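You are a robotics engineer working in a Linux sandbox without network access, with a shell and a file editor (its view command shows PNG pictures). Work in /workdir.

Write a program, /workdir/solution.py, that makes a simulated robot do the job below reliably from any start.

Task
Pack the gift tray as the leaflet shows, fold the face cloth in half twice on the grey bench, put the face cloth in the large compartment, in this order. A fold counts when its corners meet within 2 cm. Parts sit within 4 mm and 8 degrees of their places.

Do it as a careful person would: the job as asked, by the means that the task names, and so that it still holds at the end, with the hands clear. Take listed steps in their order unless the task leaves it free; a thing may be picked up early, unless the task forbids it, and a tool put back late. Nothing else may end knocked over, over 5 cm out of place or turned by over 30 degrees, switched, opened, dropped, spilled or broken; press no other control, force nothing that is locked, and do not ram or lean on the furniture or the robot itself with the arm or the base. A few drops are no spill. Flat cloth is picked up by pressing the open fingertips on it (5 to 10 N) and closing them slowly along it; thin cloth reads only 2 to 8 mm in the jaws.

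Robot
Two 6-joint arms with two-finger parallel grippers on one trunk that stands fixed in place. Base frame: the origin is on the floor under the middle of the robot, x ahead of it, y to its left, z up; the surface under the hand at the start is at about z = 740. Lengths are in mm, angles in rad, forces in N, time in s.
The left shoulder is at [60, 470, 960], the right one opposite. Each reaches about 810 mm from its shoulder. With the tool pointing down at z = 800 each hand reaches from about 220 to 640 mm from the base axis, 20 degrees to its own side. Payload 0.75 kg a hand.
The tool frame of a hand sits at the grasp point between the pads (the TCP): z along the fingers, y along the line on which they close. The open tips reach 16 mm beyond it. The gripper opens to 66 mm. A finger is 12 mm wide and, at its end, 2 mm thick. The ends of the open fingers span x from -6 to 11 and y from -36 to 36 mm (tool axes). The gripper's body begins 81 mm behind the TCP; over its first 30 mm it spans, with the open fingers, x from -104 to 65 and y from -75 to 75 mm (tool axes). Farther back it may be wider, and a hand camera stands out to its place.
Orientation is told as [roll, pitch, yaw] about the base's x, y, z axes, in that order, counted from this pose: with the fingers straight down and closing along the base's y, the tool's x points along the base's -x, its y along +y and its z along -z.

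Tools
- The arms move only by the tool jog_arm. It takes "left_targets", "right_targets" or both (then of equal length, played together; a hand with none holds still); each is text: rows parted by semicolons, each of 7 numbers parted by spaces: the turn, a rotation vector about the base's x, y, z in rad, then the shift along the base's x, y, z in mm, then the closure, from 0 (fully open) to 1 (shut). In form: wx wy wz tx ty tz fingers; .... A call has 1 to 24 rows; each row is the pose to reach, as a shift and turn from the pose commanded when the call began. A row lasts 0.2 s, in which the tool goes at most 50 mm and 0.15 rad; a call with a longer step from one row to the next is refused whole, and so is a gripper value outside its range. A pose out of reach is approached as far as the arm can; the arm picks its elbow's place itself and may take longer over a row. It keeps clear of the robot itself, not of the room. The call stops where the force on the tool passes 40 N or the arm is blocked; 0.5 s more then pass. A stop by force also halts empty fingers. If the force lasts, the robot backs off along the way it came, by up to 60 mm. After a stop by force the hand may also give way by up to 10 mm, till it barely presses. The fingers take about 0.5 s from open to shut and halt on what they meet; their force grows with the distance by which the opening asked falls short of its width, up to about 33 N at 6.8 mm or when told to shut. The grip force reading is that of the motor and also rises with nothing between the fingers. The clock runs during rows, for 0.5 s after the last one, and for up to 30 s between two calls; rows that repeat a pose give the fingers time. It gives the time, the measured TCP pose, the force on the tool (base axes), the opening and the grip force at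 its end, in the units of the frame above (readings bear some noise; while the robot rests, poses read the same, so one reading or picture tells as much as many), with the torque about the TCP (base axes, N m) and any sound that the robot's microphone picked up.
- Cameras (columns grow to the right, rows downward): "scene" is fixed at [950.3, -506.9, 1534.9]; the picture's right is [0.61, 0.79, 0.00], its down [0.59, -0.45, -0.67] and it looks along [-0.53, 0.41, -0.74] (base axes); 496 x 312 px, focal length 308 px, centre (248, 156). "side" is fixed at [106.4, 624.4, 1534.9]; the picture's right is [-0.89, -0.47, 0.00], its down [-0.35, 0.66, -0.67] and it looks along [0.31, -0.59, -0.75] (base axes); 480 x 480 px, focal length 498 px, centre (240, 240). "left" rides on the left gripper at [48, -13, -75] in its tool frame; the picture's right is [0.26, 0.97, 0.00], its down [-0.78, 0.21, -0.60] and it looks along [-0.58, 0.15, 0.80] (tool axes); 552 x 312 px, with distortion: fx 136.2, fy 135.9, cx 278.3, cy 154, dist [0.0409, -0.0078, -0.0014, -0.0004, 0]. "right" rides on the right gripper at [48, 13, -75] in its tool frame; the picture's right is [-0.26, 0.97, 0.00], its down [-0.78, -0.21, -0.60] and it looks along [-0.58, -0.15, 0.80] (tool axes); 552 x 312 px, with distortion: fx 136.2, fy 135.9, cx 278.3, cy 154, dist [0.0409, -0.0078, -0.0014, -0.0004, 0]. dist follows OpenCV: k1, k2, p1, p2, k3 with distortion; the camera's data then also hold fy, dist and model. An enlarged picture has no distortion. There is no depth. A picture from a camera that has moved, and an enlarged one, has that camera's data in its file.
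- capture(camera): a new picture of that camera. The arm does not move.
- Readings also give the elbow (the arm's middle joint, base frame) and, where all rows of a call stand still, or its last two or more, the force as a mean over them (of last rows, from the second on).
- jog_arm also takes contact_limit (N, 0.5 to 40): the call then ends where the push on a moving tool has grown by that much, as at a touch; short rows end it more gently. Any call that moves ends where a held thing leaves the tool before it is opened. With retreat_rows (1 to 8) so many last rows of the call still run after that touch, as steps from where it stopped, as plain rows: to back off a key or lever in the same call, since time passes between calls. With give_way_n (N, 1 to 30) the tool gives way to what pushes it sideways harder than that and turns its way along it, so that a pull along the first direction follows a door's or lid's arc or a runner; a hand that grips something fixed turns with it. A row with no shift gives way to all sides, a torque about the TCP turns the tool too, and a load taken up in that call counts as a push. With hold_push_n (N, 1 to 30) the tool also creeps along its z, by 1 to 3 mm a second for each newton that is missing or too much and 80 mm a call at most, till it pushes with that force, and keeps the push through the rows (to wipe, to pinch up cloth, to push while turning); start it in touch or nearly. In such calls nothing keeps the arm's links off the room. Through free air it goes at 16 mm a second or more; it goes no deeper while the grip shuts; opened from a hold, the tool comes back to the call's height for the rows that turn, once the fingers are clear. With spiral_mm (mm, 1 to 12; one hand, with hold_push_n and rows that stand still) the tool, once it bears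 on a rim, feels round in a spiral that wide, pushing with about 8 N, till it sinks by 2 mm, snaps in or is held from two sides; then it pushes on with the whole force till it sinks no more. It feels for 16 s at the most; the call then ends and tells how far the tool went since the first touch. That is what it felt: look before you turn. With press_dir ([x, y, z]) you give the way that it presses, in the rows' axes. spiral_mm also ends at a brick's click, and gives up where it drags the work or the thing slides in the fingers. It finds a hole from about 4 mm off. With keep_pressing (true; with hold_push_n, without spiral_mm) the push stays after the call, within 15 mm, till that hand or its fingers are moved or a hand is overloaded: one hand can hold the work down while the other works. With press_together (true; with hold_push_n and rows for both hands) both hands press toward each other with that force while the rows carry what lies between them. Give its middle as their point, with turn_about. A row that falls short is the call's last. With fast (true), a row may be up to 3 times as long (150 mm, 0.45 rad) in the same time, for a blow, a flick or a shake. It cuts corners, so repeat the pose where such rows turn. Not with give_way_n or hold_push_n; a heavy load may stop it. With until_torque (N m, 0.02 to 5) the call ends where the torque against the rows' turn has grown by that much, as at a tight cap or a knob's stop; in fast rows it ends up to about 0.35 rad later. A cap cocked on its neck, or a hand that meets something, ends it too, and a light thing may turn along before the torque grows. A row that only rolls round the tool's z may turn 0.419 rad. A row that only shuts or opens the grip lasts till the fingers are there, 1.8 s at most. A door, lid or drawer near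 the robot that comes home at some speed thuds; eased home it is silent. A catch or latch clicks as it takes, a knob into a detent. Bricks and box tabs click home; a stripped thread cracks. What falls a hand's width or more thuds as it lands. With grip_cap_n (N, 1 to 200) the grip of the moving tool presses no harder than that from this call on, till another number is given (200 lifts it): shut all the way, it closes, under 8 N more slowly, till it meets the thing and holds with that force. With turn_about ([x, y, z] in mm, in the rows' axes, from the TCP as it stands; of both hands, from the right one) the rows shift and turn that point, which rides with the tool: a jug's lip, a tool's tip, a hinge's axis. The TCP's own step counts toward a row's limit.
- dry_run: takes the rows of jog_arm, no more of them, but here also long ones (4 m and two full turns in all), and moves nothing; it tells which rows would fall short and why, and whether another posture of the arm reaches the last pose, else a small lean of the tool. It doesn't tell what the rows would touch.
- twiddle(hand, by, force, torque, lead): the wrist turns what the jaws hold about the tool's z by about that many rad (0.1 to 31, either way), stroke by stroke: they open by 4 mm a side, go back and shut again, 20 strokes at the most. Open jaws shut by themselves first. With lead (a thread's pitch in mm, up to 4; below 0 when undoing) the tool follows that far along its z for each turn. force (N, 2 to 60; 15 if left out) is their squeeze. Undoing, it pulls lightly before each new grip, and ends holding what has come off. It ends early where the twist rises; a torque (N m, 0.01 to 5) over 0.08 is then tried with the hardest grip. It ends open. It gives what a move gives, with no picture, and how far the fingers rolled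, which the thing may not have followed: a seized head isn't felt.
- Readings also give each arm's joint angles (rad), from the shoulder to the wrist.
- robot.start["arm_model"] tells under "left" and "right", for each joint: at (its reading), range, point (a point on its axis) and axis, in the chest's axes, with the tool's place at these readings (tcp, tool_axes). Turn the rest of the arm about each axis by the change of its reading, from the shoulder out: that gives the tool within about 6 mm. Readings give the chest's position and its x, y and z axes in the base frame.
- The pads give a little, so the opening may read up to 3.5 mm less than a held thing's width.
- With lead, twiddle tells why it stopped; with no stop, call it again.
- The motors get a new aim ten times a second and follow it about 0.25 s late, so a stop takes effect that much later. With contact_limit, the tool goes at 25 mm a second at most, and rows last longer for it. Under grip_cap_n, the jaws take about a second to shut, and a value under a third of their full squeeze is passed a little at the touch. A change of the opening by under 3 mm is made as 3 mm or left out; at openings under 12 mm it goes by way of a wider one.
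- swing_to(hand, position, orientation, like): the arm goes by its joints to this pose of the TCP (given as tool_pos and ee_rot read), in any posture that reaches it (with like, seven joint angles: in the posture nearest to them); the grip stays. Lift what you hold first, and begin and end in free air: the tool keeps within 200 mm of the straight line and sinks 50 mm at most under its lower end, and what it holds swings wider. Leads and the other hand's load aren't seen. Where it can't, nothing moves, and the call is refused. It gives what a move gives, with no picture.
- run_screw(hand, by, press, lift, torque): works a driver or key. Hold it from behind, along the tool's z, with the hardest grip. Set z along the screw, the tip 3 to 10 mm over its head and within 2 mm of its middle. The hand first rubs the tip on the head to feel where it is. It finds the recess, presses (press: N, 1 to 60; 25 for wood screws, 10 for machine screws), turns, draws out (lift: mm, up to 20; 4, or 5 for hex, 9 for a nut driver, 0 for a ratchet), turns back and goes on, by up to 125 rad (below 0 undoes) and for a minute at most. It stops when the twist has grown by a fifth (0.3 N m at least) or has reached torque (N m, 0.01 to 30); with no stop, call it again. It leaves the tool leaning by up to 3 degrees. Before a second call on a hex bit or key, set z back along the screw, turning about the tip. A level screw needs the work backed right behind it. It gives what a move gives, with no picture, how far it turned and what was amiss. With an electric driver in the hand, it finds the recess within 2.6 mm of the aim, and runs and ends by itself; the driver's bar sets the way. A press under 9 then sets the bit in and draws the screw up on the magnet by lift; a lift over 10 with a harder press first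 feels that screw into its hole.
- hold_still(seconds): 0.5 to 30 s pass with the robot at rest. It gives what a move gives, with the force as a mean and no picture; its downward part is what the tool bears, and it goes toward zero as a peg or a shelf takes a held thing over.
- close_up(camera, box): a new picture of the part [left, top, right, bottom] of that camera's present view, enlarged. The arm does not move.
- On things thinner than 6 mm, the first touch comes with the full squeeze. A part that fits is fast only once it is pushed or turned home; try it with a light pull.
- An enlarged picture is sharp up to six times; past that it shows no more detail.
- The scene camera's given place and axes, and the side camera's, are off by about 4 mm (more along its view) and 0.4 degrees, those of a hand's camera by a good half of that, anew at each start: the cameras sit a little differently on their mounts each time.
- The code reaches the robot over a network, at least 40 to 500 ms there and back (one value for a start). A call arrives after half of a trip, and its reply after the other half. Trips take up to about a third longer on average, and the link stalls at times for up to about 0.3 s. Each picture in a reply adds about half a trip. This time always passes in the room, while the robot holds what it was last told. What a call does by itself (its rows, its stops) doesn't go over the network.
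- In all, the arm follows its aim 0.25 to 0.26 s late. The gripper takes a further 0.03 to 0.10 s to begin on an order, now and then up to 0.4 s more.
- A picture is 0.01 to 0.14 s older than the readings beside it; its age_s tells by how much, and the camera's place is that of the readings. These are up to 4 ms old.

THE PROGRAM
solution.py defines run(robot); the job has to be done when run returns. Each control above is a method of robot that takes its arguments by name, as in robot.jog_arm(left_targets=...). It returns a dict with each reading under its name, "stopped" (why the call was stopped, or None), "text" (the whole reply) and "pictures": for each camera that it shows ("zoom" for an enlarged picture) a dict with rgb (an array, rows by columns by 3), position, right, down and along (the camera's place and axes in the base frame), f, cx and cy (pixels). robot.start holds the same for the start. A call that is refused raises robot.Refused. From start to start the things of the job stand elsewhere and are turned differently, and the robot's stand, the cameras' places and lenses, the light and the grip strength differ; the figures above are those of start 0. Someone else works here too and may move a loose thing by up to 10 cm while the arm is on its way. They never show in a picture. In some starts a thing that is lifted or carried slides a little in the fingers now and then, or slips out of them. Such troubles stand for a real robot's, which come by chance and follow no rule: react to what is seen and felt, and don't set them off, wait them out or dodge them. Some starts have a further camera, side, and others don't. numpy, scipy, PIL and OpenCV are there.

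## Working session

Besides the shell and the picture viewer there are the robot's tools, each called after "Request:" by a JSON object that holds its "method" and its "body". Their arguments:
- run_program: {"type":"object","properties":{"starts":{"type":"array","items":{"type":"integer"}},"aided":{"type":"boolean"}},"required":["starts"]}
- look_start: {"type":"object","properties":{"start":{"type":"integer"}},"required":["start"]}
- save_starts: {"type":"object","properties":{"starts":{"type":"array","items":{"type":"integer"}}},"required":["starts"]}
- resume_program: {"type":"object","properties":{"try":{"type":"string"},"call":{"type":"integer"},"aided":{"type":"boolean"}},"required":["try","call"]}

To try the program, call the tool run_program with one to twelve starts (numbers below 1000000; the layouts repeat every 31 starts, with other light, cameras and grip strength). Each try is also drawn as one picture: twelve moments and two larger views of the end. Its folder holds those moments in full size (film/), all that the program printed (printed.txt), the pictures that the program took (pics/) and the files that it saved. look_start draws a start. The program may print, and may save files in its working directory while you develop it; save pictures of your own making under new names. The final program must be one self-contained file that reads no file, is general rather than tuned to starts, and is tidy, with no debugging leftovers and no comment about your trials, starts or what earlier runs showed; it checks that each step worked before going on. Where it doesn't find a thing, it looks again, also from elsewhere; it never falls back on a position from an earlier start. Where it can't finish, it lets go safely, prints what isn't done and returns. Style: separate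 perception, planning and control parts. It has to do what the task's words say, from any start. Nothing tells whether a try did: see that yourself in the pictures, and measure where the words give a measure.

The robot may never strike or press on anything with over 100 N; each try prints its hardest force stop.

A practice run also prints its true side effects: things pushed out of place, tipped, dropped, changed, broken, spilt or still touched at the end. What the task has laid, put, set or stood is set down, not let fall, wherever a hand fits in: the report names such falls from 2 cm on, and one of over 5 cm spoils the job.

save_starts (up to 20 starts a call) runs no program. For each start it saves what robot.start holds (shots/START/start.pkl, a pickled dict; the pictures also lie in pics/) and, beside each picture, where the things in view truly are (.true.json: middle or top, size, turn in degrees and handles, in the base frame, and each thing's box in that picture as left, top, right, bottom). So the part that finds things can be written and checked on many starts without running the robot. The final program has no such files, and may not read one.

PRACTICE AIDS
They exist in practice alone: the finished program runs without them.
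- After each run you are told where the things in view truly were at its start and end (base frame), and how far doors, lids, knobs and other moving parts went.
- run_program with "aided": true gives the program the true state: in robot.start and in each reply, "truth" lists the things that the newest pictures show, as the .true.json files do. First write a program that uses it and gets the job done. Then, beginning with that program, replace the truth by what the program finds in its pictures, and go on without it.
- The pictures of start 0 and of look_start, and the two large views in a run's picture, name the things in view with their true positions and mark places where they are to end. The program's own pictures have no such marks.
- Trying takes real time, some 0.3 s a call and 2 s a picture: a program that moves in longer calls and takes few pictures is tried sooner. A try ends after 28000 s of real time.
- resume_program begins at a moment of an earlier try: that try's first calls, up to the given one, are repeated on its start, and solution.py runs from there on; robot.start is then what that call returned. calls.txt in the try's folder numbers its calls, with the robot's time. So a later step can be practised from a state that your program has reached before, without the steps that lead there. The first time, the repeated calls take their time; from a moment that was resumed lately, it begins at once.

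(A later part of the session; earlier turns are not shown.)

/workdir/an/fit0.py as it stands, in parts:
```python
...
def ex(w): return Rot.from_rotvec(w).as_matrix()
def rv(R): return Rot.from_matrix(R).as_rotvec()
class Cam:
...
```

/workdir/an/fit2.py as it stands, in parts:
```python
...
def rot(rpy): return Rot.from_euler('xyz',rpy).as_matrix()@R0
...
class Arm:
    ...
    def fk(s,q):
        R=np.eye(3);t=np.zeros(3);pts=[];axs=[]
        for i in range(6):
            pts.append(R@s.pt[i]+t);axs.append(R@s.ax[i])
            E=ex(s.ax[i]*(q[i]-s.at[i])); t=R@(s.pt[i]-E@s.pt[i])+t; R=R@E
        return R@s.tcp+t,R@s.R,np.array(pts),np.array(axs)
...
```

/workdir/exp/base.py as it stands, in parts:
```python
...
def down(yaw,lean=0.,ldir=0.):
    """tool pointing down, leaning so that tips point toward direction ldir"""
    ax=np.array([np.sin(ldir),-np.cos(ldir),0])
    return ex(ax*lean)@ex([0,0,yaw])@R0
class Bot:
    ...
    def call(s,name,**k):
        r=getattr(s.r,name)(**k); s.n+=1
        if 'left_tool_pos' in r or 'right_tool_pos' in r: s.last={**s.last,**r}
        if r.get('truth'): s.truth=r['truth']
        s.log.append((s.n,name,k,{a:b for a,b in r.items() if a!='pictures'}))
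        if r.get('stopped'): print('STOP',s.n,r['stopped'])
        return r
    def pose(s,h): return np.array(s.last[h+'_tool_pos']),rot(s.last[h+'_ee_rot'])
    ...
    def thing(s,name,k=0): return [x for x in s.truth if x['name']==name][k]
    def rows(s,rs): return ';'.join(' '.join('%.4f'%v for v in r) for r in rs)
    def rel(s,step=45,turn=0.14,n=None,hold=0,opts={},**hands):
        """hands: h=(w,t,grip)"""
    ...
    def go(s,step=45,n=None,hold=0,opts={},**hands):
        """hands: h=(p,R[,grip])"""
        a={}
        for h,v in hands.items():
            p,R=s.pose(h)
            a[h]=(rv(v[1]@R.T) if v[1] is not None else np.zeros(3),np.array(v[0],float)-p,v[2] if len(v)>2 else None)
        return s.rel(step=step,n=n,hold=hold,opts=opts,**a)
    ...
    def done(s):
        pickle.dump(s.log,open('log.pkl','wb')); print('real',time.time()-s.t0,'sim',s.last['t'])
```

```bash
cd /workdir; cat > an/fric.py <<'EOF'
import sys; sys.path.insert(0,'an')
from fit2 import *
def ik(arm,p,R,q):
    q=q.copy()
    for _ in range(30):
        t,Rq,pts,axs=arm.fk(q); Jm=np.r_[np.cross(axs,t-pts).T,axs.T*200]; e=np.r_[p-t,200*rv(R@Rq.T)]
        q+=np.linalg.solve(Jm.T@Jm+np.eye(6)*1,Jm.T@e)
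    return q
for d in ['runs/005_start15','runs/005_start4']:
    st0=pickle.load(open(d+'/start.pkl','rb')); log=pickle.load(open(d+'/log.pkl','rb'))
    h='right'
    arm=Arm(st0['arm_model'][h],np.array(st0['chest position']))
    p=np.array(st0[h+'_tool_pos']);R=rot(st0[h+'_ee_rot']); ql=np.array(st0[h+'_joint angles'])[J]; qcl=ql
    for n,name,k,r in log:
        if name!='jog_arm' or h+'_targets' not in k: continue
        row=np.array(k[h+'_targets'].split(';')[-1].split(),float); p=p+row[3:6]; R=ex(row[:3])@R
        q=np.array(r[h+'_joint angles'])[J]; qc=ik(arm,p,R,q)
        print(n,'dq',((q-ql)*1000).round().astype(int),'c-q',((qc-q)*1000).round().astype(int),'dp',p-r[h+'_tool_pos'],r[h+'_wrist_force'],[x for x in r if 'short' in x or 'command' in x], r['text'][:80] if not r['text'].startswith('t:') else '')
        ql=q
EOF
python3 an/fric.py | cut -c1-260
```

```text
1 dq [-485 -349  797   10 -444 -491] c-q [  0  -6  10 -10 -20   6] dp [ 1.5 -2.  -1.1] [6.7, 2.4, 0.8] [] 
4 dq [  -9  164  177   -5 -382   -5] c-q [  7  33   0 -18 -23  20] dp [  0.7  -0.5 -10.1] [1.8, 1.2, 2.9] [] 
9 dq [   -3    39     5     7   -14 -1566] c-q [ 16  20   2 -29 -40  25] dp [ 3.5  2.1 -6.7] [-3.9, -2.9, 1.2] [] 
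12 dq [   5  139    9   -7 -160  -10] c-q [ 21  28  10 -43 -47  51] dp [-0.1  1.4 -9.8] [2.1, -0.2, 3.3] [] 
17 dq [ 229   44 -142  -10  111  234] c-q [ 17  19  -5 -37 -24  47] dp [ 3.3  3.9 -5. ] [-4.7, -4.4, 1.3] [] 
20 dq [-475 -127  211    2  -68 -466] c-q [  5 -11  18 -25 -52  25] dp [ 4.5 -0.7 -0.6] [6.0, 1.5, -4.0] [] 
23 dq [  131   -25   -52    24   101 -1651] c-q [   98     0   -85    11    79 -1286] dp [ 8.5 34.8 17.2] [-0.1, -1.6, -6.7] [] 
26 dq [ 14   0  -3 -16   4   1] c-q [  193   113  -100     5   -59 -2544] dp [ 12.4  68.4 -15.8] [-1.0, -0.9, -5.2] [] 
29 dq [ 7  0 -4 -5  0  2] c-q [  84  461 -783   44  301 1480] dp [160.5 100.5   0.5] [-2.5, -1.6, -4.0] [] 
32 dq [ -40  180 -333   24 -194 2519] c-q [ 109  534 -941  -87  362 1585] dp [159.9 100.4  -2.7] [-6.6, -2.8, 2.1] [] 
35 dq [ 749  412 -747  -47  658 1560] c-q [ -50671  -25525   57037   25315  -12689 -137496] dp [154.5 102.2  -2.4] [-5.4, -8.8, 0.6] [] 
38 dq [   5   47   47   14 -117 1056] c-q [  -114 -11836  23713      2 -11848   1304] dp [152.8 100.1  -4.7] [2.1, 2.5, 3.1] [] 
41 dq [  -39  -105   330    56  -520 -2175] c-q [-108 -899 1739  -78 -905 1349] dp [159.4 103.5  15.6] [2.7, 4.9, -4.5] [] 
44 dq [-394 -705  357  -73  641  683] c-q [   2  584 -851  -37  244 1435] dp [153.9  95.1   3.9] [3.0, 2.5, -2.3] [] 
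59 dq [ -208   105   295    64  -388 -1782] c-q [  71  484 -731   -7  206 1500] dp [153.8  97.2  -9.5] [0.2, 0.7, 3.6] [] 
60 dq [ 23  37  14 -33 -52  26] c-q [  64  470 -734   -8  220 1489] dp [153.3  97.8  -9.3] [2.1, 1.1, 3.5] [] 
61 dq [ 3  0  2 -7 -5  9] c-q [  65  466 -730   -6  218 1485] dp [153.1  98.3  -8.4] [2.2, 0.0, 4.0] [] 
62 dq [0 0 0 0 0 0] c-q [  65  463 -728   -5  217 1487] dp [153.1  98.8  -7.4] [1.6, 0.4, 2.6] [] 
63 dq [4 1 0 0 0 3] c-q [  62  460 -728   -4  216 1485] dp [153.6  98.4  -6. ] [1.4, 0.0, 1.1] [] 
64 dq [-2  0  2  2  0 -7] c-q [  60  465 -743   -5  222 1488] dp [156.8  98.4  -4.7] [-3.1, -1.3, -0.6] [] 
65 dq [-2  0 -4  0  0  2] c-q [  59  469 -752   -7  227 1488] dp [158.7  98.4  -4.1] [-4.9, -0.5, -0.5] [] 
66 dq [-3  0 -8  0  1  0] c-q [  61  473 -753   -7  231 1489] dp [157.7  97.9  -5. ] [-6.6, -1.7, -0.1] [] 
67 dq [ 0  0  0 -3  0  0] c-q [  61  474 -753   -4  235 1487] dp [156.2  98.   -5.8] [-3.2, -0.7, -0.7] [] 
68 dq [-5  0  0 -2  4 -5] c-q [  60  471 -745    1  232 1486] dp [154.8  96.9  -6.6] [-0.4, 0.1, 0.1] [] 
69 dq [-4  0  0  0  0  0] c-q [  62  469 -737    5  229 1483] dp [153.1  96.5  -7.4] [1.6, 0.4, 1.8] [] 
70 dq [ -5   0   1  14   0 -18] c-q [  67  466 -730   -5  225 1497] dp [152.8  96.3  -7.8] [1.0, 1.2, 2.4] [] 
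71 dq [  2   0   9 -14  -2  14] c-q [  68  466 -737    0  226 1491] dp [154.2  98.7  -6.5] [2.6, 0.1, 1.4] [] 
72 dq [ 26  40  19   2 -70  23] c-q [  59  455 -736   -1  239 1483] dp [153.3  98.6  -9.2] [1.7, 0.3, 2.9] [] 
73 dq [  2   6   6   0 -10   0] c-q [  56  454 -741    2  247 1481] dp [153.2  98.2  -9.3] [1.9, 0.4, 3.5] [] 
74 dq [-2  7  0  3  0 -4] c-q [  57  448 -742    1  250 1483] dp [154.5  98.2  -7.3] [-3.5, -0.2, 2.0] [] 
75 dq [ 0  1  0  3  3 -1] c-q [  56  444 -745   -2  250 1484] dp [156.5  98.6  -5.1] [-0.8, -0.3, 1.8] [] 
1 dq [-504 -466  955    5 -487 -508] c-q [ -2  -3  16  -7 -26   2] dp [ 1.2 -2.1 -3.5] [7.4, 3.2, 0.6] [] 
4 dq [ -16  164  187    2 -395  -18] c-q [ 11  44  -4 -19 -21  26] dp [  0.4   0.4 -12.5] [2.6, 1.6, 2.8] [] 
9 dq [    7    49     3    -4    -9 -1550] c-q [ 21  19   2 -35 -47  38] dp [ 5.3  3.3 -6.5] [-6.0, -2.9, 0.7] [] 
12 dq [   9  134   -1  -10 -157   -8] c-q [ 17  26  15 -42 -54  56] dp [ -0.6   0.6 -10.6] [2.6, 0.1, 4.7] [] 
17 dq [ 220   37 -124   -2  107  235] c-q [ 15  23 -11 -33 -27  42] dp [ 4.4  4.6 -5.7] [-7.5, -4.6, 1.5] [] 
20 dq [-478 -117  188    9  -54 -487] c-q [  7 -11  26 -23 -64  28] dp [ 2.8 -0.2 -1.7] [7.5, 0.8, -3.7] [] 
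23 dq [  139   -26   -45    17   103 -1633] c-q [   96    -3   -76    14    65 -1293] dp [ 7.7 34.7 15.8] [-1.6, -1.1, -5.7] [] 
26 dq [ 7 -2 -2 -5  0 -6] c-q [  192   114   -93     7   -73 -2559] dp [ 12.4  67.9 -17.3] [0.0, -0.6, -5.0] [] 
29 dq [  9   0  -2 -12   0  -1] c-q [  82  464 -784   47  296 1467] dp [161.4 100.4  -0.7] [-1.7, -1.0, -4.4] [] 
32 dq [ -38  185 -340   22 -194 2522] c-q [ 109  533 -940  -94  356 1580] dp [159.7  99.8  -3.3] [-7.1, -2.9, 1.0] [] 
35 dq [ 750  414 -749  -45  654 1560] c-q [  -106 -12635  25574     51 -13059   1947] dp [155.7 100.   -0.5] [-6.1, -9.5, -0.6] [] 
38 dq [   4   34   46    5 -104 1056] c-q [  -118  31133 -62193 -25128  31094  26441] dp [153.5  97.1  -7.1] [1.1, 3.2, 2.4] [] 
41 dq [  -46   -97   342    67  -534 -2171] c-q [ -107  1231 -2462   -14  1158  1379] dp [158.5 103.3  15.4] [5.4, 9.0, -3.9] [] 
44 dq [-380 -723  368  -84  626  687] c-q [  -3  589 -846  -39  242 1419] dp [154.7  94.2   2.2] [5.2, 3.4, -0.1] [] 
59 dq [ -210   129   281    63  -378 -1782] c-q [  64  477 -725   -5  199 1483] dp [154.1  95.5  -9.1] [1.7, 1.3, 3.5] [] 
60 dq [ 12  23  16 -20 -55   9] c-q [  65  467 -722  -13  211 1487] dp [152.7  96.   -9.6] [1.4, 0.8, 4.0] [] 
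61 dq [ 11   4   5 -15  -5  21] c-q [  60  462 -723   -9  216 1479] dp [152.6  95.9  -8.6] [1.1, -0.2, 2.9] [] 
62 dq [ 0  0  0 -2  0  2] c-q [  59  460 -724   -3  219 1476] dp [152.9  95.9  -7.4] [2.3, 1.1, 1.5] [] 
63 dq [0 0 0 0 2 2] c-q [  57  459 -727    2  221 1471] dp [153.4  96.1  -5.7] [3.1, 0.6, 0.4] [] 
64 dq [ -5   0   2   9  12 -13] c-q [  57  465 -745   -2  218 1477] dp [159.3  97.6  -4.3] [-4.8, -1.8, -0.6] [] 
65 dq [-4  0 -9  3  0 -1] c-q [  59  471 -753   -7  213 1479] dp [161.7  98.5  -4.5] [-6.6, -1.8, -0.1] [] 
66 dq [ 0  0 -4 -5 -9  5] c-q [  61  475 -754   -9  217 1475] dp [160.6  99.   -5.4] [-3.9, -3.2, 1.3] [] 
67 dq [ 4  5 -3 -5 -3  2] c-q [  59  473 -753   -5  225 1472] dp [158.7  98.2  -5.5] [-6.3, -3.6, -0.7] [] 
68 dq [ -7   0   0   7   2 -16] c-q [  59  468 -744   -7  227 1479] dp [156.6  95.8  -5.7] [-1.8, 0.3, -0.3] [] 
69 dq [-4  0  0 -2  7 -2] c-q [  61  462 -733   -6  220 1485] dp [155.   95.3  -5.8] [1.8, 1.6, 0.0] [] 
70 dq [-2  0  0  0  0  0] c-q [  64  458 -724   -6  216 1489] dp [153.6  95.1  -5.7] [2.5, 1.6, 0.9] [] 
71 dq [ 0  0  9 -3  0 12] c-q [  65  452 -725   -5  210 1482] dp [155.   96.7  -4.1] [5.4, 1.6, -0.2] [] 
72 dq [ 21  22  29   0 -81  13] c-q [  59  457 -730   -4  233 1478] dp [153.6  97.   -9.7] [1.1, -0.1, 3.6] [] 
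73 dq [ 4 23  0  3 -3  3] c-q [  56  450 -738   -4  244 1476] dp [155.2  97.2  -8.8] [-1.6, -1.8, 2.6] [] 
74 dq [2 2 0 0 0 2] c-q [  53  450 -745   -5  247 1472] dp [157.1  97.2  -6.7] [-4.7, -2.8, 1.4] [] 
75 dq [ 0  0 -7  0 10  0] c-q [  52  448 -743   -7  240 1471] dp [158.5  97.   -6.1] [-6.9, -3.4, -0.3] [] 
```

```bash
cd /workdir; cat > exp/e3.py <<'EOF'
import sys
def run(robot):
    sys.stdout=open('out.txt','w'); np.set_printoptions(precision=1,suppress=True,linewidth=200)
    b=Bot(robot); b.cams=robot.start['pictures']; pickle.dump(robot.start,open('start.pkl','wb'))
    D=np.radians; z=np.zeros(3)
    T=np.array(b.thing('large compartment')['top'])-[50,0,4]; S=T+[-93,0,0]
    b.go(right=(S+[0,0,70],down(D(90)))); b.go(right=(S+[0,0,70],down(D(90))))
    p0,R0_=b.pose('right'); c=np.zeros(3); q0=np.array(b.last['right_joint angles'])
    def rep(tag):
        p,R=b.pose('right'); print('%-10s'%tag,'t',b.last['t'],'cmd',c,'pos',p-p0,'err',p-p0-c,'rot',1000*rv(R@R0_.T),'F',b.last['right_wrist_force'],'T',b.last['right_wrist_torque'],'q',(1000*(np.array(b.last['right_joint angles'])-q0))[[0,1,3,4,5,6]].round().astype(int))
    def step(d,n=1,hold=0):
        nonlocal c
        c=c+d; b.rel(right=(z,np.array(d,float),None),n=n,hold=hold); rep('step')
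    def dith(d,amp=(8,6,4,2.5,1.2)):
        nonlocal c
        c=c+d; rs=[]
        for i,a in enumerate(amp):
            s=(-1)**i; rs.append([0.004*a*s,0.004*a*s,0.003*a*s]+list(np.array(d)+s*a*np.array([1,-.6,-.5]))+[0])
        rs.append([0,0,0]+list(d)+[0])
        b.call('jog_arm',right_targets=b.rows(rs)); rep('dith')
    for ax in range(3):
        e=np.eye(3)[ax]
        step(30*e,3); step(-30*e,3); step(-20*e,2); step(20*e,2)
        for k in range(5): step(-2*e)
        for k in range(5): step(2*e)
    for d in ([0,0,0],[2,0,0],[-2,0,0],[0,2,0],[0,-2,0],[0,0,2],[0,0,-2],[20,0,0],[-20,0,0],[0,0,20],[0,0,-20]): dith(d)
    b.call('hold_still',seconds=3); rep('hold'); b.call('hold_still',seconds=3); rep('hold')
    b.done(); sys.stdout.flush()
EOF
cat exp/base.py exp/e3.py > solution.py
```

```text
(no output)
```

Request:
{"method": "run_program", "body": {"starts": [15], "aided": true}}

```text
start 15: the program ran to its end; ended at 66 s after 57 calls; force stops 0; side effects: none; picture: runs/007_start15/film.png
truly, at the start (base frame, mm): soap dish middle [567.0, 146.0, 749.0], turned -96.0 degrees; slatted rack middle [327.0, 319.0, 751.0], turned -70.0 degrees; guest soap middle [325.0, 197.0, 751.0], turned -11.0 degrees; tea light middle [464.0, 209.0, 752.0], turned 17.0 degrees; tea light middle [520.0, 443.0, 752.0], turned 109.0 degrees; face cloth middle [430.0, -28.0, 762.0], its own corners [[435.0, 53.0, 749.0], [376.0, -32.0, 743.0], [452.0, -169.0, 743.0], [499.0, 48.0, 745.0]], 33% lying open; grey bench top [632.0, -52.0, 740.0], turned -90.0 degrees; large compartment top [477.0, -352.0, 744.0], turned -90.0 degrees; gift tray middle [427.0, -352.0, 754.0], turned -90.0 degrees
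truly, at the end (base frame, mm): soap dish middle [567.0, 146.0, 749.0], turned -96.0 degrees; slatted rack middle [327.0, 319.0, 751.0], turned -70.0 degrees; guest soap middle [325.0, 197.0, 751.0], turned -11.0 degrees; tea light middle [464.0, 209.0, 752.0], turned 17.0 degrees; tea light middle [520.0, 443.0, 752.0], turned 109.0 degrees; face cloth middle [430.0, -28.0, 762.0], its own corners [[435.0, 53.0, 749.0], [376.0, -32.0, 743.0], [452.0, -169.0, 743.0], [499.0, 48.0, 745.0]], 33% lying open; grey bench top [632.0, -52.0, 740.0], turned -90.0 degrees; large compartment top [477.0, -352.0, 744.0], turned -90.0 degrees; gift tray middle [427.0, -352.0, 754.0], turned -90.0 degrees
```

```bash
cd /workdir; cat runs/007*/out.txt | sed 's/  */ /g' | sed 's/ T \[[^]]*\]//'
```

```text
step t 4.9 cmd [30. 0. 0.] pos [25.3 -0.8 -4.1] err [-4.7 -0.8 -4.1] rot [-6. 3. 3.] F [-6.1, -2.0, 1.2] q [-32 68 -89 -5 28 -28]
step t 6.0 cmd [0. 0. 0.] pos [ -2.5 -2.9 -10.3] err [ -2.5 -2.9 -10.3] rot [-16. 26. 1.9] F [6.6, 2.5, -4.0] q [-4 35 -2 -5 -2 0]
step t 7.0 cmd [-20. 0. 0.] pos [-22.5 -2.8 -9.3] err [-2.5 -2.8 -9.3] rot [-17. 25. 1.9] F [6.6, 1.7, -3.8] q [ 24 -7 66 -5 -28 28]
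step t 8.0 cmd [0. 0. 0.] pos [-4.1 -1. -3.5] err [-4.1 -1. -3.5] rot [-6. 4. 4.] F [-5.4, -1.0, 1.1] q [ 3 4 14 -5 -10 7]
step t 8.8 cmd [-2. 0. 0.] pos [-3.8 -1. -3.5] err [-1.8 -1. -3.5] rot [-6. 4. 4.] F [-1.1, 0.2, 1.3] q [ 3 4 14 -5 -10 7]
step t 9.5 cmd [-4. 0. 0.] pos [-4.2 -1.1 -3.7] err [-0.2 -1.1 -3.7] rot [-8. 5. 4.] F [1.8, 0.9, 1.1] q [ 3 4 14 -5 -10 7]
step t 10.3 cmd [-6. 0. 0.] pos [-7.1 -1.2 -4.7] err [-1.1 -1.2 -4.7] rot [-9. 10. 1.] F [4.0, 1.4, 0.6] q [ 7 4 21 -5 -10 13]
step t 11.1 cmd [-8. 0. 0.] pos [-10. -1.8 -5.9] err [-2. -1.8 -5.9] rot [-11. 16. 3.] F [4.7, 1.5, -1.3] q [ 8 4 28 -5 -12 13]
step t 11.8 cmd [-10. 0. 0.] pos [-12.6 -2.1 -7.3] err [-2.6 -2.1 -7.3] rot [-13. 19. 4.] F [5.3, 1.7, -1.8] q [ 12 4 35 -5 -16 16]
step t 12.6 cmd [-8. 0. 0.] pos [-12.8 -2.1 -7.4] err [-4.8 -2.1 -7.4] rot [-13. 19. 4.] F [0.9, 1.0, -1.3] q [ 12 4 36 -5 -16 16]
step t 13.3 cmd [-6. 0. 0.] pos [-12.4 -2. -7.2] err [-6.4 -2. -7.2] rot [-13. 19. 4.] F [-2.9, -1.9, -1.2] q [ 12 4 35 -5 -16 16]
step t 14.1 cmd [-4. 0. 0.] pos [-10.3 -1. -6.3] err [-6.3 -1. -6.3] rot [-11. 14. 4.] F [-4.3, -0.8, -1.5] q [ 12 4 29 -5 -16 16]
step t 14.9 cmd [-2. 0. 0.] pos [-7.2 -1.1 -5. ] err [-5.2 -1.1 -5. ] rot [-9. 9. 3.] F [-5.2, -1.5, -0.6] q [ 8 4 22 -5 -14 13]
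step t 15.6 cmd [0. 0. 0.] pos [-5.1 -1.5 -3.9] err [-5.1 -1.5 -3.9] rot [-8. 7. 3.] F [-5.7, -2.3, 0.3] q [ 3 4 17 -5 -10 7]
step t 16.8 cmd [ 0. 30. 0.] pos [-3.4 26.9 -4. ] err [-3.4 -3.1 -4. ] rot [-5. 3. 2.] F [-5.3, -4.0, 1.4] q [ 87 33 -34 -5 5 91]
step t 18.0 cmd [0. 0. 0.] pos [ -5. -0.1 -10.2] err [ -5. -0.1 -10.2] rot [-16. 27. 2.9] F [6.4, 2.7, -4.2] q [ 7 33 1 -5 -3 11]
step t 18.9 cmd [ 0. -20. 0.] pos [ -4.9 -20.5 -9.8] err [-4.9 -0.5 -9.8] rot [-14. 28. 5.9] F [6.2, 2.5, -3.7] q [-58 16 29 -6 -14 -55]
step t 19.9 cmd [0. 0. 0.] pos [-6.6 -4.1 -7.3] err [-6.6 -4.1 -7.3] rot [-13. 18. 2.] F [-3.6, -2.8, -2.9] q [ -2 14 17 -6 -10 2]
step t 20.7 cmd [ 0. -2. 0.] pos [-5.9 -3.4 -7. ] err [-5.9 -1.4 -7. ] rot [-13. 18. 4.] F [-2.2, -1.2, -2.3] q [ 0 14 15 -6 -10 4]
step t 21.4 cmd [ 0. -4. 0.] pos [-5.3 -4.9 -6.8] err [-5.3 -0.9 -6.8] rot [-13. 16. 4.] F [-1.6, -0.5, -2.5] q [ -6 14 15 -6 -10 -1]
step t 22.2 cmd [ 0. -6. 0.] pos [-4.7 -6.3 -6.8] err [-4.7 -0.3 -6.8] rot [-11. 16. 4.] F [0.9, 0.9, -2.3] q [-13 14 15 -6 -9 -8]
step t 23.0 cmd [ 0. -8. 0.] pos [-3.8 -8.1 -6.8] err [-3.8 -0.1 -6.8] rot [-11. 18. 4.] F [4.4, 1.9, -1.8] q [-18 14 15 -6 -9 -15]
step t 23.8 cmd [ 0. -10. 0.] pos [ -3.4 -10.2 -6.8] err [-3.4 -0.2 -6.8] rot [-11. 18. 4.] F [3.7, 2.1, -1.8] q [-26 14 15 -6 -10 -22]
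step t 24.5 cmd [ 0. -8. 0.] pos [-3.6 -9.9 -6.9] err [-3.6 -1.9 -6.9] rot [-11. 18. 4.] F [2.8, 1.1, -2.3] q [-25 14 17 -6 -10 -21]
step t 25.3 cmd [ 0. -6. 0.] pos [-4.2 -8.8 -6.8] err [-4.2 -2.8 -6.8] rot [-11. 18. 4.] F [1.1, 0.0, -1.9] q [-20 14 17 -6 -10 -15]
step t 26.1 cmd [ 0. -4. 0.] pos [-4.7 -6.8 -6.6] err [-4.7 -2.8 -6.6] rot [-11. 18. 4.] F [-1.5, -1.1, -1.4] q [-13 14 17 -6 -10 -10]
step t 26.8 cmd [ 0. -2. 0.] pos [-5. -5.3 -6.7] err [-5. -3.3 -6.7] rot [-11. 16. 4.] F [-3.6, -1.6, -2.6] q [ -7 14 15 -6 -10 -3]
step t 27.6 cmd [0. 0. 0.] pos [-5.5 -3.6 -6.7] err [-5.5 -3.6 -6.7] rot [-11. 16. 4.] F [-3.6, -0.8, -1.5] q [-2 14 15 -6 -9 2]
step t 28.8 cmd [ 0. 0. 30.] pos [-6.9 -3.4 17.3] err [ -6.9 -3.4 -12.7] rot [-18. 31. 3.8] F [-0.7, -1.2, -5.9] q [ 0 -52 -9 -6 96 4]
step t 29.9 cmd [0. 0. 0.] pos [ 0.3 0.1 -0.2] err [ 0.3 0.1 -0.2] rot [-4. -2. 4.] F [1.7, -0.1, 3.5] q [ 1 0 0 -6 0 6]
step t 30.9 cmd [ 0. 0. -20.] pos [ -0.5 -0.1 -20.7] err [-0.5 -0.1 -0.7] rot [-4. -0. 4.] F [0.8, 0.1, 3.5] q [ 1 63 12 -5 -73 6]
step t 31.9 cmd [0. 0. 0.] pos [ -6.4 -2.6 -11.9] err [ -6.4 -2.6 -11.9] rot [-16. 26. 3.9] F [0.3, -0.1, -5.0] q [ 1 33 12 -6 -14 6]
step t 32.6 cmd [ 0. 0. -2.] pos [ -6.5 -2.6 -11.6] err [-6.5 -2.6 -9.6] rot [-16. 26. 3.9] F [0.1, -0.5, -1.7] q [ 1 33 12 -6 -12 6]
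step t 33.4 cmd [ 0. 0. -4.] pos [ -5.4 -2.2 -11.6] err [-5.4 -2.2 -7.6] rot [-15. 21. 3.9] F [1.5, -0.2, -0.7] q [ 1 33 10 -6 -19 6]
step t 34.1 cmd [ 0. 0. -6.] pos [ -4.2 -1.8 -11.7] err [-4.2 -1.8 -5.7] rot [-11. 14. 3.] F [-0.1, -0.8, 1.4] q [ 1 33 10 -6 -26 6]
step t 34.9 cmd [ 0. 0. -8.] pos [ -2.7 -1.3 -11.8] err [-2.7 -1.3 -3.8] rot [-9. 9. 3.] F [-0.4, 0.5, 2.9] q [ 1 33 10 -6 -33 6]
step t 35.7 cmd [ 0. 0. -10.] pos [ -2.2 -0.7 -11.9] err [-2.2 -0.7 -1.9] rot [-7. 5. 3.] F [-0.6, 0.3, 2.2] q [ 1 33 12 -6 -36 6]
step t 36.4 cmd [ 0. 0. -8.] pos [ -2.1 -0.7 -11.9] err [-2.1 -0.7 -3.9] rot [-7. 5. 3.] F [-1.5, -0.1, 2.0] q [ 1 33 12 -6 -36 6]
step t 37.2 cmd [ 0. 0. -6.] pos [ -2.4 -0.9 -11.9] err [-2.4 -0.9 -5.9] rot [-7. 7. 3.] F [-0.4, 0.2, -1.0] q [ 1 33 12 -6 -35 6]
step t 38.0 cmd [ 0. 0. -4.] pos [ -3.5 -1.4 -11.7] err [-3.5 -1.4 -7.7] rot [-9. 12. 4.] F [1.2, -0.2, -2.2] q [ 1 33 12 -6 -29 6]
step t 38.7 cmd [ 0. 0. -2.] pos [ -5.5 -2.5 -11.7] err [-5.5 -2.5 -9.7] rot [-15. 21. 2.9] F [1.9, 0.1, -3.6] q [ 1 33 12 -6 -19 6]
step t 39.5 cmd [0. 0. 0.] pos [ -6.3 -2.9 -11.3] err [ -6.3 -2.9 -11.3] rot [-16. 26. 3.9] F [0.5, -0.7, -6.4] q [ 1 33 10 -6 -12 6]
dith t 41.3 cmd [0. 0. 0.] pos [-4.6 -3.1 -8.2] err [-4.6 -3.1 -8.2] rot [-11.9 21. -2. ] F [1.5, 0.7, -2.5] q [-2 23 8 -3 -9 4]
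dith t 43.0 cmd [2. 0. 0.] pos [-1.9 -1.8 -7.2] err [-3.9 -1.8 -7.2] rot [-7. 18. 2.] F [0.4, 0.2, -1.5] q [-4 24 0 0 -5 -3]
dith t 44.8 cmd [0. 0. 0.] pos [-4.5 -2.2 -8.8] err [-4.5 -2.2 -8.8] rot [-10.9 21. -3. ] F [0.4, 0.5, -2.1] q [ 0 24 7 -1 -9 6]
dith t 46.6 cmd [0. 2. 0.] pos [-3.9 0.8 -7.8] err [-3.9 -1.2 -7.8] rot [-6. 21. 7.] F [1.8, 1.7, -1.8] q [ 5 26 1 6 -5 -3]
dith t 48.4 cmd [0. 0. 0.] pos [-4.2 -1.6 -8.5] err [-4.2 -1.6 -8.5] rot [-9. 21. 7.] F [1.5, 2.4, -2.0] q [ 0 26 5 0 -7 -5]
dith t 50.2 cmd [0. 0. 2.] pos [-4.7 -1.9 -7.5] err [-4.7 -1.9 -9.5] rot [-13.1 21. 8.9] F [1.1, 0.5, -4.1] q [ 1 21 7 -3 -3 -1]
dith t 51.9 cmd [0. 0. 0.] pos [-4.8 -2.1 -8. ] err [-4.8 -2.1 -8. ] rot [-9. 19. 2.] F [2.0, 1.6, -2.4] q [ 0 21 10 -1 -9 2]
dith t 53.7 cmd [20. 0. 0.] pos [16.2 -1.7 -5.5] err [-3.8 -1.7 -5.5] rot [-0. 10. 4.] F [-5.0, -2.5, 0.5] q [-28 54 -58 6 14 -33]
dith t 55.5 cmd [0. 0. 0.] pos [-4.6 -2.5 -9. ] err [-4.6 -2.5 -9. ] rot [-9. 23. 4.] F [1.3, 1.2, -2.0] q [-2 26 7 2 -9 -5]
dith t 57.2 cmd [ 0. 0. 20.] pos [-4.6 -2.1 10.7] err [-4.6 -2.1 -9.3] rot [-11. 21. -0.] F [0.0, 0.5, -3.8] q [ 0 -31 -6 0 61 2]
dith t 59.0 cmd [0. 0. 0.] pos [-2.7 -1.3 -4.5] err [-2.7 -1.3 -4.5] rot [-2. 8. 9.] F [-1.8, -0.6, 0.9] q [ -2 10 8 4 -9 -10]
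hold t 62.6 cmd [0. 0. 0.] pos [-2.6 -1.4 -4.5] err [-2.6 -1.4 -4.5] rot [-2. 9. 7.] F [-0.2, 0.2, 1.0] q [ -2 10 7 4 -9 -10]
hold t 66.1 cmd [0. 0. 0.] pos [-2.5 -1.4 -4.6] err [-2.5 -1.4 -4.6] rot [-2. 11. 7.] F [-0.6, 0.1, 0.8] q [ -4 10 7 4 -9 -10]
real 63.426037311553955 sim 66.1
```

```bash
cd /workdir; cat > an/lay.py <<'EOF'
import sys,json; sys.path.insert(0,'an')
from fit2 import *
M={'left':[],'right':[]}
for s in range(31):
    th={}
    for c in('scene','side','left','right'):
        for x in json.load(open(f'shots/{s}/pics/000_{c}.true.json'))['things']: th[(x['name'],tuple(x.get('centre',x.get('top'))))]=x
    d=pickle.load(open(f'shots/{s}/start.pkl','rb'))
    for h in M:
        m=d['arm_model'][h]; R=np.array(m['tool_axes']).T; c=Cam(d['pictures'][h]); M[h].append(np.r_[R.T@(c.pos-np.array(m['tcp'])-[0,0,960]),np.degrees(rv(R.T@c.R))])
    L=[x for (n,_),x in th.items() if 'leaflet' in n]; bench=[x for (n,_),x in th.items() if 'bench' in n][0]
    parts=[x for (n,_),x in th.items() if n in('soap dish','slatted rack','guest soap','tea light')]
    far=max(parts,key=lambda x:np.hypot(x['centre'][0]-60,x['centre'][1]-470))
    gaps=min(np.hypot(*(np.array(a['centre'])-b['centre'])[:2]) for a in parts for b in parts if a is not b)
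    print(s,'front',bench['top'][0]-395,'leaf',(L[0]['centre'],L[0]['yaw']) if L else None,'far',far['name'],round(np.hypot(far['centre'][0]-60,far['centre'][1]-470)),'mingap',round(gaps),d['left_tool_pos'],d['right_tool_pos'],set(n for n,_ in th)-{'soap dish','slatted rack','guest soap','tea light','face cloth','grey bench','large compartment','gift tray','gift leaflet'})
for h in M: print(h,np.mean(M[h],0),np.std(M[h],0))
EOF
python3 an/lay.py; python3 - <<'EOF'
from PIL import Image
import cv2, numpy as np
ims=[cv2.imread(f'/workdir/shots/{s}/pics/000_right.png')[90:200,190:380] for s in (1,2,3,5,8,9)]
ims=[cv2.resize(np.clip(255*(i/255.)**.55,0,255).astype(np.uint8),None,fx=3.4,fy=3.4,interpolation=cv2.INTER_CUBIC) for i in ims]
cv2.imwrite('/workdir/tmp/a.png',np.vstack([np.hstack(ims[:3]),np.hstack(ims[3:])]))
EOF
```

```text
0 front 287.0 leaf None far guest soap 612 mingap 94 [311.1, 170.6, 1072.5] [331.4, -123.8, 1029.0] set()
1 front 237.0 leaf None far tea light 591 mingap 104 [276.3, 89.5, 1068.7] [264.6, -119.1, 1077.0] set()
2 front 237.0 leaf None far guest soap 529 mingap 82 [392.6, 277.5, 988.0] [342.9, -86.4, 981.0] set()
3 front 237.0 leaf None far soap dish 553 mingap 151 [402.4, 301.7, 1063.2] [348.4, -61.5, 1011.7] set()
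4 front 237.0 leaf ([737.0, 68.0, 873.0], -73.0) far guest soap 514 mingap 102 [357.6, 217.4, 1009.4] [337.2, -108.0, 1042.8] set()
5 front 237.0 leaf None far guest soap 603 mingap 116 [332.3, 121.6, 1054.6] [335.1, -115.1, 1028.4] set()
6 front 287.0 leaf None far guest soap 498 mingap 73 [368.9, 197.6, 1003.7] [343.6, -84.6, 1012.4] set()
7 front 237.0 leaf None far slatted rack 500 mingap 103 [379.0, 314.8, 1056.5] [348.3, -60.2, 992.3] set()
8 front 237.0 leaf ([756.0, -146.0, 873.0], -81.0) far guest soap 605 mingap 102 [329.7, 129.6, 1033.7] [372.9, -189.5, 1020.6] set()
9 front 287.0 leaf None far soap dish 567 mingap 123 [322.5, 146.9, 1013.6] [332.6, -121.7, 1027.0] set()
10 front 237.0 leaf None far tea light 481 mingap 95 [462.4, 330.9, 1003.5] [273.7, -96.7, 1071.0] set()
11 front 287.0 leaf None far soap dish 676 mingap 66 [323.8, 144.0, 999.4] [331.6, -123.9, 1043.4] set()
12 front 287.0 leaf None far tea light 680 mingap 91 [335.0, 115.5, 1046.5] [336.1, -249.5, 1072.1] set()
13 front 237.0 leaf ([701.0, -41.0, 873.0], -97.0) far tea light 549 mingap 119 [380.1, 173.6, 988.9] [328.5, -132.5, 1056.5] set()
14 front 287.0 leaf None far guest soap 545 mingap 153 [389.7, 256.6, 988.1] [338.6, -103.3, 994.1] set()
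15 front 237.0 leaf None far soap dish 602 mingap 121 [378.5, 249.8, 1015.4] [326.4, -137.8, 1044.5] set()
16 front 237.0 leaf None far soap dish 580 mingap 79 [328.3, 133.6, 1004.1] [319.9, -152.1, 1059.7] set()
17 front 287.0 leaf None far slatted rack 613 mingap 103 [394.7, 202.3, 975.2] [324.6, -141.2, 1058.2] set()
18 front 237.0 leaf None far guest soap 494 mingap 99 [330.2, 129.0, 1016.1] [279.5, -77.5, 1039.8] set()
19 front 237.0 leaf None far guest soap 572 mingap 109 [337.7, 108.0, 1048.8] [375.8, -182.3, 996.4] set()
20 front 237.0 leaf None far guest soap 515 mingap 116 [328.4, 132.0, 991.8] [278.7, -80.9, 1061.3] set()
21 front 237.0 leaf None far guest soap 491 mingap 127 [398.1, 284.0, 1018.3] [289.4, -24.5, 1071.6] set()
22 front 237.0 leaf None far guest soap 582 mingap 120 [277.2, 85.1, 1073.4] [329.2, -129.7, 994.6] set()
23 front 237.0 leaf ([705.0, -50.0, 873.0], -90.0) far tea light 653 mingap 138 [336.6, 109.0, 976.1] [432.6, -300.3, 1017.8] set()
24 front 237.0 leaf None far slatted rack 584 mingap 89 [362.4, 210.0, 1046.6] [389.1, -153.0, 981.1] set()
25 front 237.0 leaf None far tea light 507 mingap 130 [394.9, 369.0, 1038.0] [289.3, -26.6, 1071.6] set()
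26 front 237.0 leaf None far soap dish 564 mingap 79 [369.8, 195.6, 1020.5] [330.5, -128.2, 1037.4] set()
27 front 287.0 leaf None far tea light 618 mingap 119 [335.6, 111.9, 1046.1] [382.9, -167.3, 981.3] set()
28 front 287.0 leaf None far guest soap 648 mingap 109 [458.9, 306.1, 1002.4] [347.8, -66.4, 1018.7] set()
29 front 237.0 leaf ([720.0, -220.0, 873.0], -85.0) far guest soap 595 mingap 103 [309.4, 172.6, 1064.5] [338.3, -105.4, 1036.1] set()
30 front 287.0 leaf None far tea light 577 mingap 144 [385.2, 162.6, 985.7] [327.1, -135.2, 1003.9] set()
left [ 47.57 -12.8  -75.52 -31.16 -23.97  72.44] [0.92 0.66 0.09 0.04 0.05 0.05]
right [ 47.72  12.74 -75.06 -25.68 -33.35 100.8 ] [0.4  0.32 0.15 0.04 0.06 0.05]
```

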